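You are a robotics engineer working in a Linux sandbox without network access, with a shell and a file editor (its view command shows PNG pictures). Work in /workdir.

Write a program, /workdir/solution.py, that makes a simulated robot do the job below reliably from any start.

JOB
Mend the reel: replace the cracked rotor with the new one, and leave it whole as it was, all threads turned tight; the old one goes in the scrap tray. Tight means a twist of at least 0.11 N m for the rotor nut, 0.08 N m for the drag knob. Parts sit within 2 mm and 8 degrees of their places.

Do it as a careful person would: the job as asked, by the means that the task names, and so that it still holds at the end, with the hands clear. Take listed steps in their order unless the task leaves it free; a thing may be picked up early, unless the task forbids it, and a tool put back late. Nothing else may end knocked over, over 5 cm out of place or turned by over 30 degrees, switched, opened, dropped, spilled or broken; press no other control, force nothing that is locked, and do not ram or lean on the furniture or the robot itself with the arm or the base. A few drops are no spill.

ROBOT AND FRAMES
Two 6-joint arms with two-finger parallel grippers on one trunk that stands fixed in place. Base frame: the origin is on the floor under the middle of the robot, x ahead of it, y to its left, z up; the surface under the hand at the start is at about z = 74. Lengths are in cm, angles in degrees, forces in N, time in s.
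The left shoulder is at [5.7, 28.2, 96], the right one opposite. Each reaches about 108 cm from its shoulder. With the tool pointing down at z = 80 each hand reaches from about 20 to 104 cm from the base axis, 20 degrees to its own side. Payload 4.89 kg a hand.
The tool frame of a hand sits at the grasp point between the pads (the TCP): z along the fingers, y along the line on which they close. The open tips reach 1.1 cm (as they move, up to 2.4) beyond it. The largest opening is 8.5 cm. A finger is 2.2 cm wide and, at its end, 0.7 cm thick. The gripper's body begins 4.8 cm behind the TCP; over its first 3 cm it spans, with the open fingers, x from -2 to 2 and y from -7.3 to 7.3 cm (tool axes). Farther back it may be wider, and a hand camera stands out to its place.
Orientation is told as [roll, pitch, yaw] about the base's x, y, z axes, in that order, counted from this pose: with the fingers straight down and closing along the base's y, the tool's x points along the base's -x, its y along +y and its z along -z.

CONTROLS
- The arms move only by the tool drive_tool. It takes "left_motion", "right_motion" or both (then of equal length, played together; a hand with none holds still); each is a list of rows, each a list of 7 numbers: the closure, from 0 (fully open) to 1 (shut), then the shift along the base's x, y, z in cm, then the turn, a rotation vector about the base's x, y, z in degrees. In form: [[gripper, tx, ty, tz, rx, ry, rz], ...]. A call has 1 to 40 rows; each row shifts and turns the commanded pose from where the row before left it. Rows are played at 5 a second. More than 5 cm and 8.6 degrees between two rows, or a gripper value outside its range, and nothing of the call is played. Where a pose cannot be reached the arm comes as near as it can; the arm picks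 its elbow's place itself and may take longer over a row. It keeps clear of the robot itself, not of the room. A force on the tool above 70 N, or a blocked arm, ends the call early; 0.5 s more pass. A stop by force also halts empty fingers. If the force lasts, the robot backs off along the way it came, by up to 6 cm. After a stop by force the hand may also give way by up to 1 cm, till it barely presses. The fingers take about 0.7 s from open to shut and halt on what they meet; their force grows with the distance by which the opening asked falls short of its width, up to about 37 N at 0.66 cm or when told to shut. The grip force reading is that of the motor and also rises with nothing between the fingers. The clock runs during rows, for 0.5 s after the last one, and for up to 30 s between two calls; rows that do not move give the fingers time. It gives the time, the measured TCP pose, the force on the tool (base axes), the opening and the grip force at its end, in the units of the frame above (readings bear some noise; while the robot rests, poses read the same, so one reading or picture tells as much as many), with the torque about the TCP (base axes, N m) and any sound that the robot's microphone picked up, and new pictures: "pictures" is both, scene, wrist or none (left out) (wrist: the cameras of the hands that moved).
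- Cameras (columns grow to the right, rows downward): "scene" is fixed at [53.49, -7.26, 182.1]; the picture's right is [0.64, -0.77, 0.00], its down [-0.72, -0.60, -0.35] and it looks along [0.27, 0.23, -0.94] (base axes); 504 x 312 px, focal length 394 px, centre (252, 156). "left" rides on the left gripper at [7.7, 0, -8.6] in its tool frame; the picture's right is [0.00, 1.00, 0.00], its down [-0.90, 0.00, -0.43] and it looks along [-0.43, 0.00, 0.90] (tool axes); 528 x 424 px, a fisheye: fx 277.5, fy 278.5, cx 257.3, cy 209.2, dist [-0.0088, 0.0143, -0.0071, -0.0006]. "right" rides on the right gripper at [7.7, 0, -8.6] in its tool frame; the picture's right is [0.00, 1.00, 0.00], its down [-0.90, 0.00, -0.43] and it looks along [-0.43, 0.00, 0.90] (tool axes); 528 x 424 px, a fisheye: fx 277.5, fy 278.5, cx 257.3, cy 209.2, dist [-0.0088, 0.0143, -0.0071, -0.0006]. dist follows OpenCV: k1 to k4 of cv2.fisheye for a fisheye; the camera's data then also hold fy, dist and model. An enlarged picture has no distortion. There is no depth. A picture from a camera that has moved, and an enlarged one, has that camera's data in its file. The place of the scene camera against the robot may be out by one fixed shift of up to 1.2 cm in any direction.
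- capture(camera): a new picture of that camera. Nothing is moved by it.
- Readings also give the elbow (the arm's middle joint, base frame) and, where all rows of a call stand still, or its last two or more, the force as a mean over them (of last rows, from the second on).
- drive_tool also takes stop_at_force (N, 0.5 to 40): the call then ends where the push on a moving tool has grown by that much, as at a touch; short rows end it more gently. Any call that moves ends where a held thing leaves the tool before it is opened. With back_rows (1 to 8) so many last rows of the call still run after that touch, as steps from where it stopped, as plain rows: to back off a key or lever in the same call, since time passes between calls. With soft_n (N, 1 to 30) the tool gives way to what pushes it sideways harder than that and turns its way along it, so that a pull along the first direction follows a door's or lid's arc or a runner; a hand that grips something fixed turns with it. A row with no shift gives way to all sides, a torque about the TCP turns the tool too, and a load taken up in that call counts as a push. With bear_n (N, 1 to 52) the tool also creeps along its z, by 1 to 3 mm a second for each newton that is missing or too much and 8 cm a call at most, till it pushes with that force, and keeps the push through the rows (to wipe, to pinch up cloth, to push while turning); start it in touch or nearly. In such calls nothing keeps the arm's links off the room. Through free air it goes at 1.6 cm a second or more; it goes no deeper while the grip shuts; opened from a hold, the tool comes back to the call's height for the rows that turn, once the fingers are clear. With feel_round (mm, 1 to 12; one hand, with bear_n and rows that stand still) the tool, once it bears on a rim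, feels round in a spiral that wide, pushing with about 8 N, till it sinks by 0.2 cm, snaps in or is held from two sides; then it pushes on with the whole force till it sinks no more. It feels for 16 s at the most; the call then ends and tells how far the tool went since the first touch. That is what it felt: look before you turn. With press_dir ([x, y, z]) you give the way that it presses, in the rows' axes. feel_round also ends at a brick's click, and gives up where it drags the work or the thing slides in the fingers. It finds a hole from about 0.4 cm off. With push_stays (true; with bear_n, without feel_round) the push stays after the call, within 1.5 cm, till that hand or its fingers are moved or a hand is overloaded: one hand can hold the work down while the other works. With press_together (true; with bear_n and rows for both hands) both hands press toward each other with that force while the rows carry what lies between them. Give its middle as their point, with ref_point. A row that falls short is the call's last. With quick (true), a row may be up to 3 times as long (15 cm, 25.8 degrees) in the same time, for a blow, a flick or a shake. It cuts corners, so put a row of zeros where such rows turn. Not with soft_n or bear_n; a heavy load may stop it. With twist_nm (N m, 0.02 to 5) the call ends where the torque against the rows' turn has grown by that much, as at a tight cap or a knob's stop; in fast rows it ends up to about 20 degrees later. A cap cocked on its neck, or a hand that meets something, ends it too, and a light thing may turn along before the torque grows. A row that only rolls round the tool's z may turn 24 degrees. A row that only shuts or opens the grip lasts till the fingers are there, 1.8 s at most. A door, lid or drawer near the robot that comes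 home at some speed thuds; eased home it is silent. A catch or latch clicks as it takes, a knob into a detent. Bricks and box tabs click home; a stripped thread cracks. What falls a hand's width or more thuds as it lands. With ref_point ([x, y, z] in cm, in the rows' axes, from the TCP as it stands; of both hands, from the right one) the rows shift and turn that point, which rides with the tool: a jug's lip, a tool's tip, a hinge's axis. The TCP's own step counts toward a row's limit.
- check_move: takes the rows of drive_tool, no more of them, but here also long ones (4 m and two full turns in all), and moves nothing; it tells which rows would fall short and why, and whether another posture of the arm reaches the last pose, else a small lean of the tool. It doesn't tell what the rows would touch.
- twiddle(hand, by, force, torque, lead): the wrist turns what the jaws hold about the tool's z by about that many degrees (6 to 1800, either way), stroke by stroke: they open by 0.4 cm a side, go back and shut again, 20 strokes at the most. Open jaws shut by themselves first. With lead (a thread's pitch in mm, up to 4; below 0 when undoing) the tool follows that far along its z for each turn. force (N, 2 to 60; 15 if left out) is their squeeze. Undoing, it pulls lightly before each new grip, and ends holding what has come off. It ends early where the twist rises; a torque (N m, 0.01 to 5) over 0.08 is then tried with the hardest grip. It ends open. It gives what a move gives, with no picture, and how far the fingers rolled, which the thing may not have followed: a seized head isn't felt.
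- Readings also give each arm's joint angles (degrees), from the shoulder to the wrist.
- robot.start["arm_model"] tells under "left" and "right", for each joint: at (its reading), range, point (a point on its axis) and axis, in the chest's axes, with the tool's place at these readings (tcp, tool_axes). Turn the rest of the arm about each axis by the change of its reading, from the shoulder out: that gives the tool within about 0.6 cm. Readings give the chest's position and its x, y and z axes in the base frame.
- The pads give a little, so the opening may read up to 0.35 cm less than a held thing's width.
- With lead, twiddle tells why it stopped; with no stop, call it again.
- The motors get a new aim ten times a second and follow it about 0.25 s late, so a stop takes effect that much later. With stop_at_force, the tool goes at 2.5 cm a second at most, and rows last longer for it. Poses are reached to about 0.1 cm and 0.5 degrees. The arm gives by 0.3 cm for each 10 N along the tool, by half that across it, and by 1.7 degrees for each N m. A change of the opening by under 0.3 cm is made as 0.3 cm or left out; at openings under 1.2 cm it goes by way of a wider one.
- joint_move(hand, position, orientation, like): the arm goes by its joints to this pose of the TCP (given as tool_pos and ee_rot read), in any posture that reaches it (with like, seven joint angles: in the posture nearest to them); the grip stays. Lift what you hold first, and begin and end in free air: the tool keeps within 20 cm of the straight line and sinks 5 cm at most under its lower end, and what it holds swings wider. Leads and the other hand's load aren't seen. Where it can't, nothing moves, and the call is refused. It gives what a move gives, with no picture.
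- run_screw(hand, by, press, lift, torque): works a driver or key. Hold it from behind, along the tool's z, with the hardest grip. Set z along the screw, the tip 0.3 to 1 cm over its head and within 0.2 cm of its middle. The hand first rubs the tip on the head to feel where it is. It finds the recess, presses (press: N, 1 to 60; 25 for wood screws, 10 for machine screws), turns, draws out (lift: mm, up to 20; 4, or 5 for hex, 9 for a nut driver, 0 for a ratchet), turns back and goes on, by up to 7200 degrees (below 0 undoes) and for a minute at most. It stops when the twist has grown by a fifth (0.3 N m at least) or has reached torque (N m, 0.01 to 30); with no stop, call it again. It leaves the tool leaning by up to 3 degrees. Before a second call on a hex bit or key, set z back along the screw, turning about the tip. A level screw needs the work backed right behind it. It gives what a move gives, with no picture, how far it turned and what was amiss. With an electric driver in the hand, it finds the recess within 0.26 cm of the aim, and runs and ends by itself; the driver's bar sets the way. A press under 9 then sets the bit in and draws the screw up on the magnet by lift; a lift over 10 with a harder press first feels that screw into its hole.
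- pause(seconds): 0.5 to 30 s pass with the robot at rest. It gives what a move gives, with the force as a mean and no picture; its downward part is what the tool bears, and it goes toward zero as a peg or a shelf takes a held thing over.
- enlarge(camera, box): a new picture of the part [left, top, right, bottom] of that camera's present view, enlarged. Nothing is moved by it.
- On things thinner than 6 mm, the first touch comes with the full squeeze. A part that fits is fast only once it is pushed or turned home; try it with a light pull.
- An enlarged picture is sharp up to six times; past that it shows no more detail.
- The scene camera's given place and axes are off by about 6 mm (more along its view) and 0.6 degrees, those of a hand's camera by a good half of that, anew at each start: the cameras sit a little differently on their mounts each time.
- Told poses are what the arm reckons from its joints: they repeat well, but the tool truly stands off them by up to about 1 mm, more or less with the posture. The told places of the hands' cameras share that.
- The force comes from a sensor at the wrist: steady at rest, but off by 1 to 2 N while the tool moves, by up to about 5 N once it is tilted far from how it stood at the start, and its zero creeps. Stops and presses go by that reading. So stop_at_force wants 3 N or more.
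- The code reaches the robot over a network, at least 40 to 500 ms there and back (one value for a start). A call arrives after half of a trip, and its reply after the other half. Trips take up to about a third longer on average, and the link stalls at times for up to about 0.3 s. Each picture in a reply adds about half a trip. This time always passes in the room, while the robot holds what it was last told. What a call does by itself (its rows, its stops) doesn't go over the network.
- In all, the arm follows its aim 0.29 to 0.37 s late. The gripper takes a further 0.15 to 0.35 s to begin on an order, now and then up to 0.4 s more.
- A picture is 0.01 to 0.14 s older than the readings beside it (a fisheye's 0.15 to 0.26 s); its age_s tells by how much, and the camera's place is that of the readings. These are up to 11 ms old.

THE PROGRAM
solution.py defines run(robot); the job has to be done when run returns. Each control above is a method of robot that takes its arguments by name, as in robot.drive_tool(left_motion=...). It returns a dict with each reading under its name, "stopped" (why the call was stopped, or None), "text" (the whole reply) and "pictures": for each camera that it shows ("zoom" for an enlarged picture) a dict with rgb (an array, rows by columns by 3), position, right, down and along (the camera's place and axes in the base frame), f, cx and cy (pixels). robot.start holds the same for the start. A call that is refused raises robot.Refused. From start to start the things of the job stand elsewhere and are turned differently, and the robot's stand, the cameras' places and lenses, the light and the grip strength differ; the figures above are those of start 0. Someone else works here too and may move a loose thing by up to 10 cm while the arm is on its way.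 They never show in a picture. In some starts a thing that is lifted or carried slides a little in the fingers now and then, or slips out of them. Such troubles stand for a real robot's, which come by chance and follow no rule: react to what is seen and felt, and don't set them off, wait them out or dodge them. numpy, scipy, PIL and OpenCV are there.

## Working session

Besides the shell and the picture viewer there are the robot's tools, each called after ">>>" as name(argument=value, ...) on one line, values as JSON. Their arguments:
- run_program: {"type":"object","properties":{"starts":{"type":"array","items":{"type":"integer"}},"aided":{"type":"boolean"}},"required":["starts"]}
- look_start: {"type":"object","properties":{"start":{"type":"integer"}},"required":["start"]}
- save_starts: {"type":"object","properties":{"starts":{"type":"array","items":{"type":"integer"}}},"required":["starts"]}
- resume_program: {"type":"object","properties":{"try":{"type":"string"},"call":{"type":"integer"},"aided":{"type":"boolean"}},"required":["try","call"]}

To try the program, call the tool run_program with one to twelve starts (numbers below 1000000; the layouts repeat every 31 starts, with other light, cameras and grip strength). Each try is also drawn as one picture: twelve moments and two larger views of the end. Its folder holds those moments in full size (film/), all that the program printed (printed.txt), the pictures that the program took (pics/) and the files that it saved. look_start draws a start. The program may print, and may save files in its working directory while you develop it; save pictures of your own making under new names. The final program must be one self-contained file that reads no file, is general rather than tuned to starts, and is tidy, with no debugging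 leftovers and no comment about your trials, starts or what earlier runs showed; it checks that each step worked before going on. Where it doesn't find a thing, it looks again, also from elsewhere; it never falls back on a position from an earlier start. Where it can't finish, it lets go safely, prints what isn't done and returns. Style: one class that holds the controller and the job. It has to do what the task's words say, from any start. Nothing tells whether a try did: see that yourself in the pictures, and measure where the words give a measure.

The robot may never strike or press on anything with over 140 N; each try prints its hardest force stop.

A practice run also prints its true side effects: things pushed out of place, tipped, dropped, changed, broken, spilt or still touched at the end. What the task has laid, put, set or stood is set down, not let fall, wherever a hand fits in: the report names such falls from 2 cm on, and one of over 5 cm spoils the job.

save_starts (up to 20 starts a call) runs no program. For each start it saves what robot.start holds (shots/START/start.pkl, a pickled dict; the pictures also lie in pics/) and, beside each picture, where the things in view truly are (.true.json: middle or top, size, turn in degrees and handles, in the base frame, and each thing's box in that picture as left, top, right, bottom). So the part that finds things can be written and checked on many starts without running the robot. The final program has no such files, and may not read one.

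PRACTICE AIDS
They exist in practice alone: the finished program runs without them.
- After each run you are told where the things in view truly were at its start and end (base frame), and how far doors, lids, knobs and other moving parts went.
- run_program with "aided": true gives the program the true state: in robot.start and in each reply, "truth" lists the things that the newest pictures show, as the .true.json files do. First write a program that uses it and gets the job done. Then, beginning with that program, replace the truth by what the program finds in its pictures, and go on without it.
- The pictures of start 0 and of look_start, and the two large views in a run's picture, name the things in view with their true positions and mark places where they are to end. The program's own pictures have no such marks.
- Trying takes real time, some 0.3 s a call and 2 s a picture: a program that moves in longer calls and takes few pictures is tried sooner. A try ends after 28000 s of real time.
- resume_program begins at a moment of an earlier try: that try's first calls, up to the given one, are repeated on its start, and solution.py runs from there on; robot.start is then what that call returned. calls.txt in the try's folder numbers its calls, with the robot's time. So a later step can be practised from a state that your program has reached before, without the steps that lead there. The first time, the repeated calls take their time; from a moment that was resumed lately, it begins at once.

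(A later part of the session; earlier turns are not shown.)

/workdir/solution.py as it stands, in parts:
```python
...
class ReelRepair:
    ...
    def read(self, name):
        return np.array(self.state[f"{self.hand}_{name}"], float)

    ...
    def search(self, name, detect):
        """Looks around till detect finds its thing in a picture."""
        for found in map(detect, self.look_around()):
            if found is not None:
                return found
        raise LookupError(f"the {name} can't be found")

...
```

View /workdir/dev/ends_029.png

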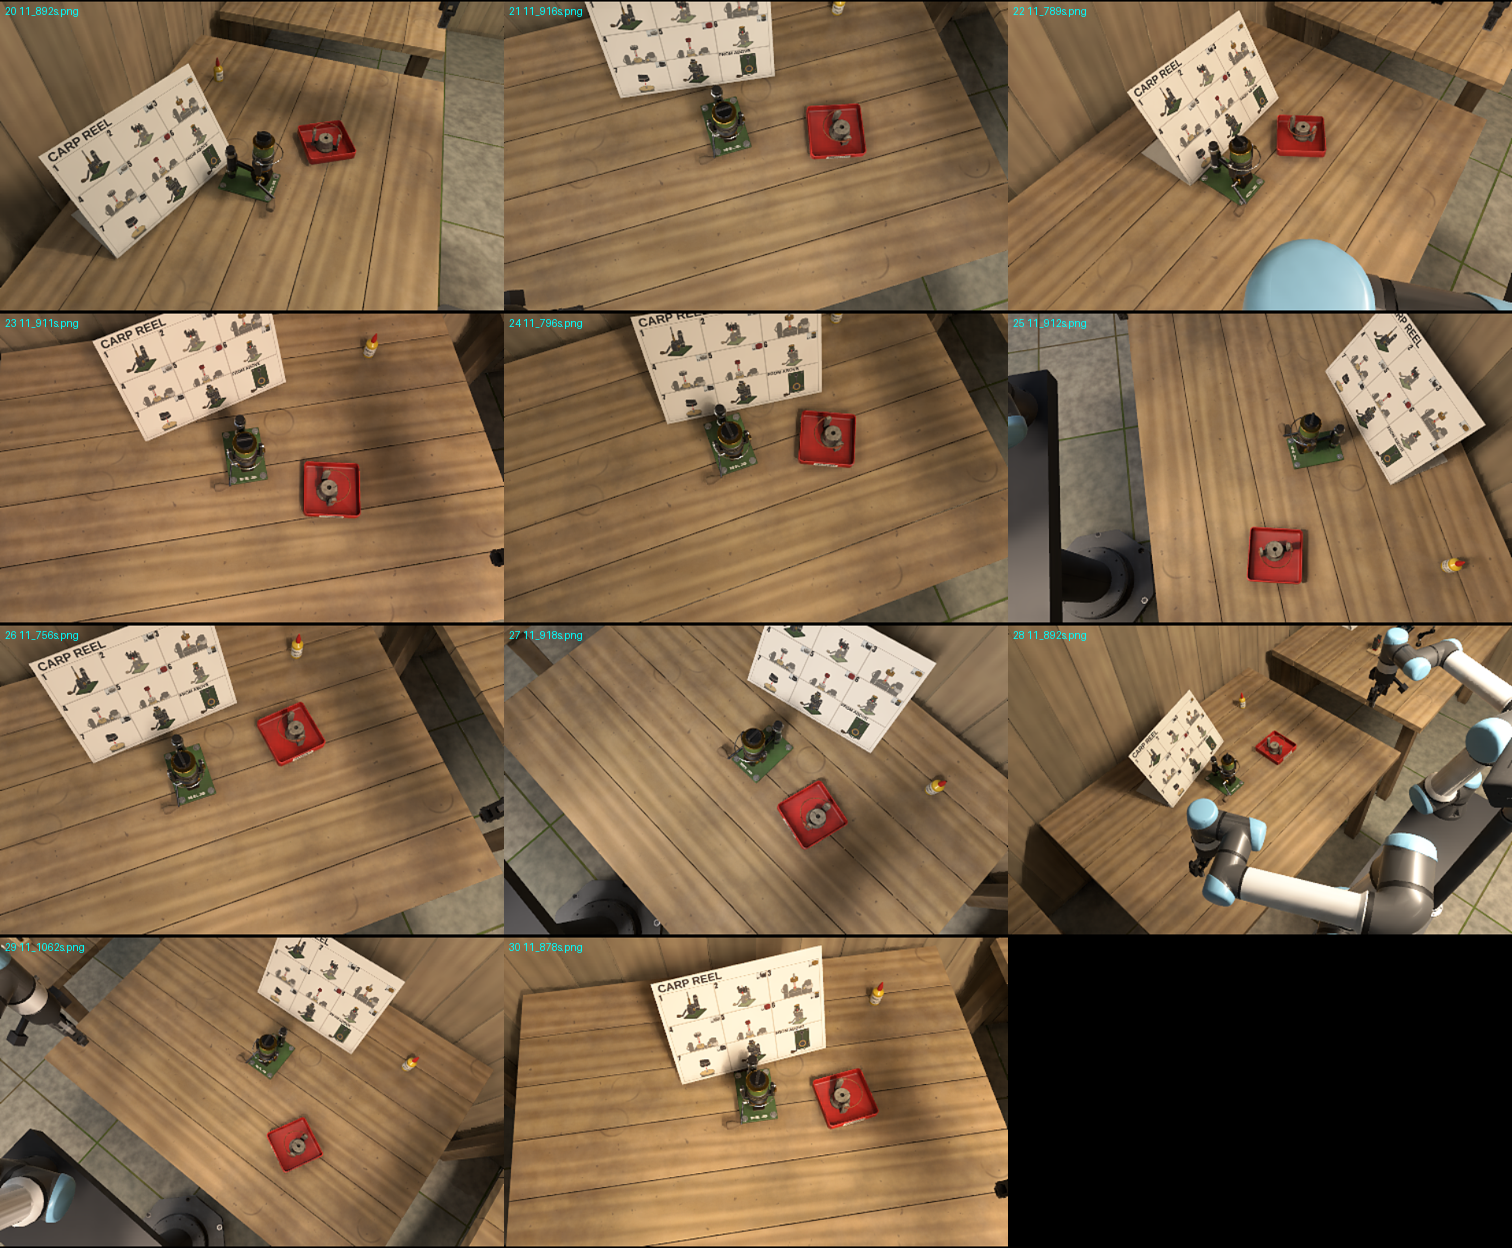

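View /workdir/runs/029_start29/film.png

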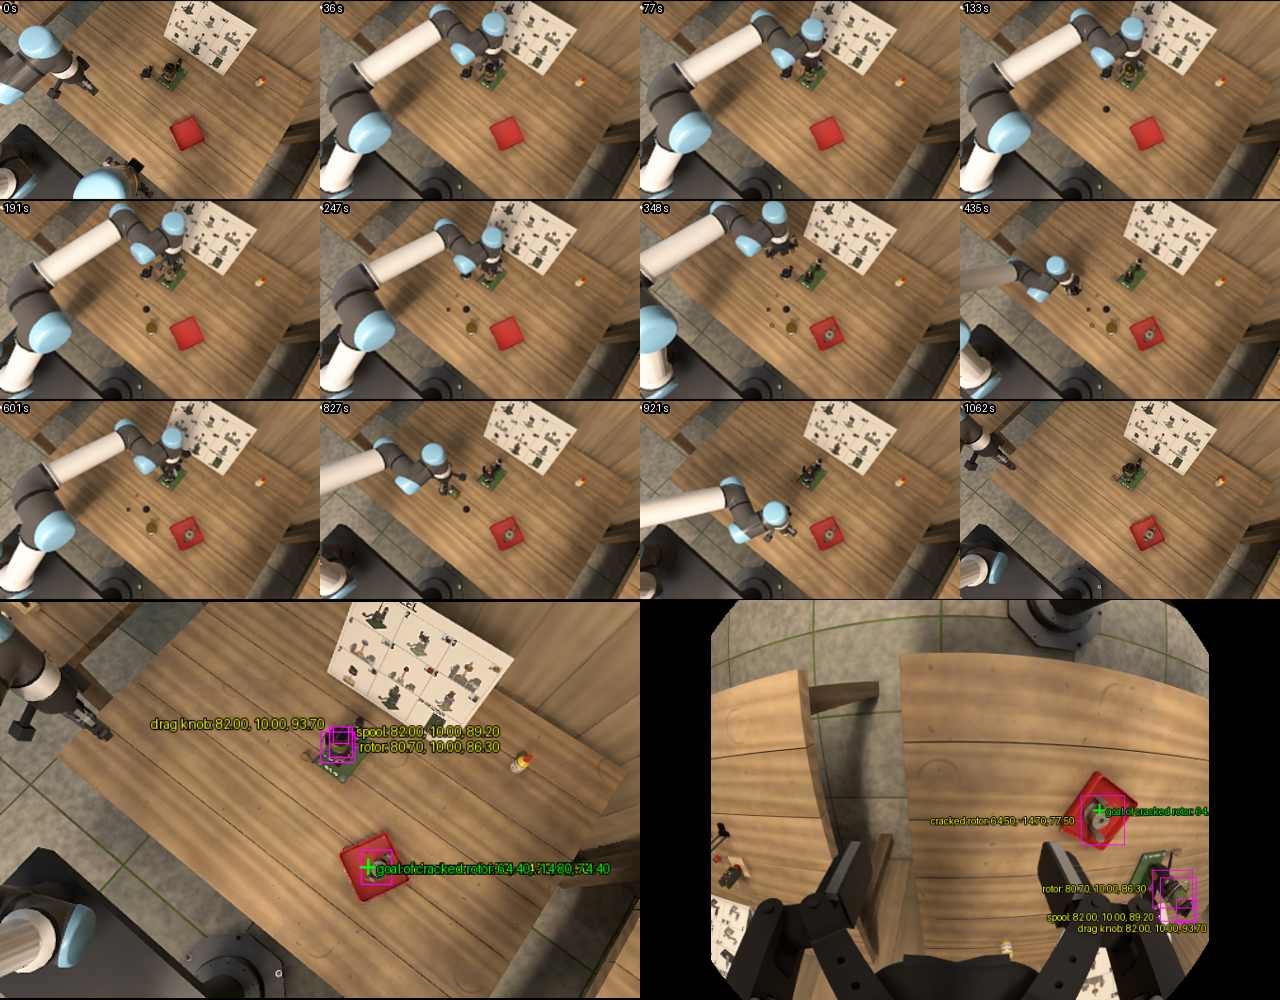

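```bash
cd /workdir; cmp solution.py runs/029_start30/solution.py && echo "same file as tried"; python3 - <<'EOF'
import ast,re,glob,collections
s=open('/workdir/solution.py').read(); t=ast.parse(s)
names=[n.name for n in ast.walk(t) if isinstance(n,ast.FunctionDef)]+[x.id for n in t.body if isinstance(n,ast.Assign) for g in n.targets for x in ast.walk(g) if isinstance(x,ast.Name)]+[a.asname or a.name for n in t.body if isinstance(n,(ast.Import,ast.ImportFrom)) for a in n.names]
print('used only once:',[n for n in names if len(re.findall(r'\b'+n+r'\b',s))<2]); print('classes',[n.name for n in t.body if isinstance(n,ast.ClassDef)],'lines',s.count('\n'))
T=collections.defaultdict(list)
for f in glob.glob('/workdir/runs/02[5-7]_start*/log.txt'):
    for l in open(f):
        if '> screw_on' in l: name=re.search(r'\((.*)\)',l).group(1)
        m=re.search(r' Mz([-0-9.]+)',l)
        if m: mz=float(m.group(1))
        if '< screw_on' in l and 'True' in l: T[name].append(mz)
for k,v in T.items(): print(k,len(v),'final twist',min(v),'to',max(v))
EOF
cat runs/029_start*/printed.txt | sed -E 's/The (drag knob|spool spacer|spool|rotor nut|new rotor|click wheel|cracked rotor) //' | sort | uniq -c; grep -l slipped runs/029_start*/printed.txt | wc -l
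```

```text
same file as tried
used only once: ['__init__']
classes ['ReelRepair'] lines 1364
rotor nut 34 final twist 0.25 to 0.37
drag knob 33 final twist 0.21 to 0.59
     11 The reel is mended.
      4 needs a new grip.
      6 needs a new look.
      9 slipped from the fingers.
5
```

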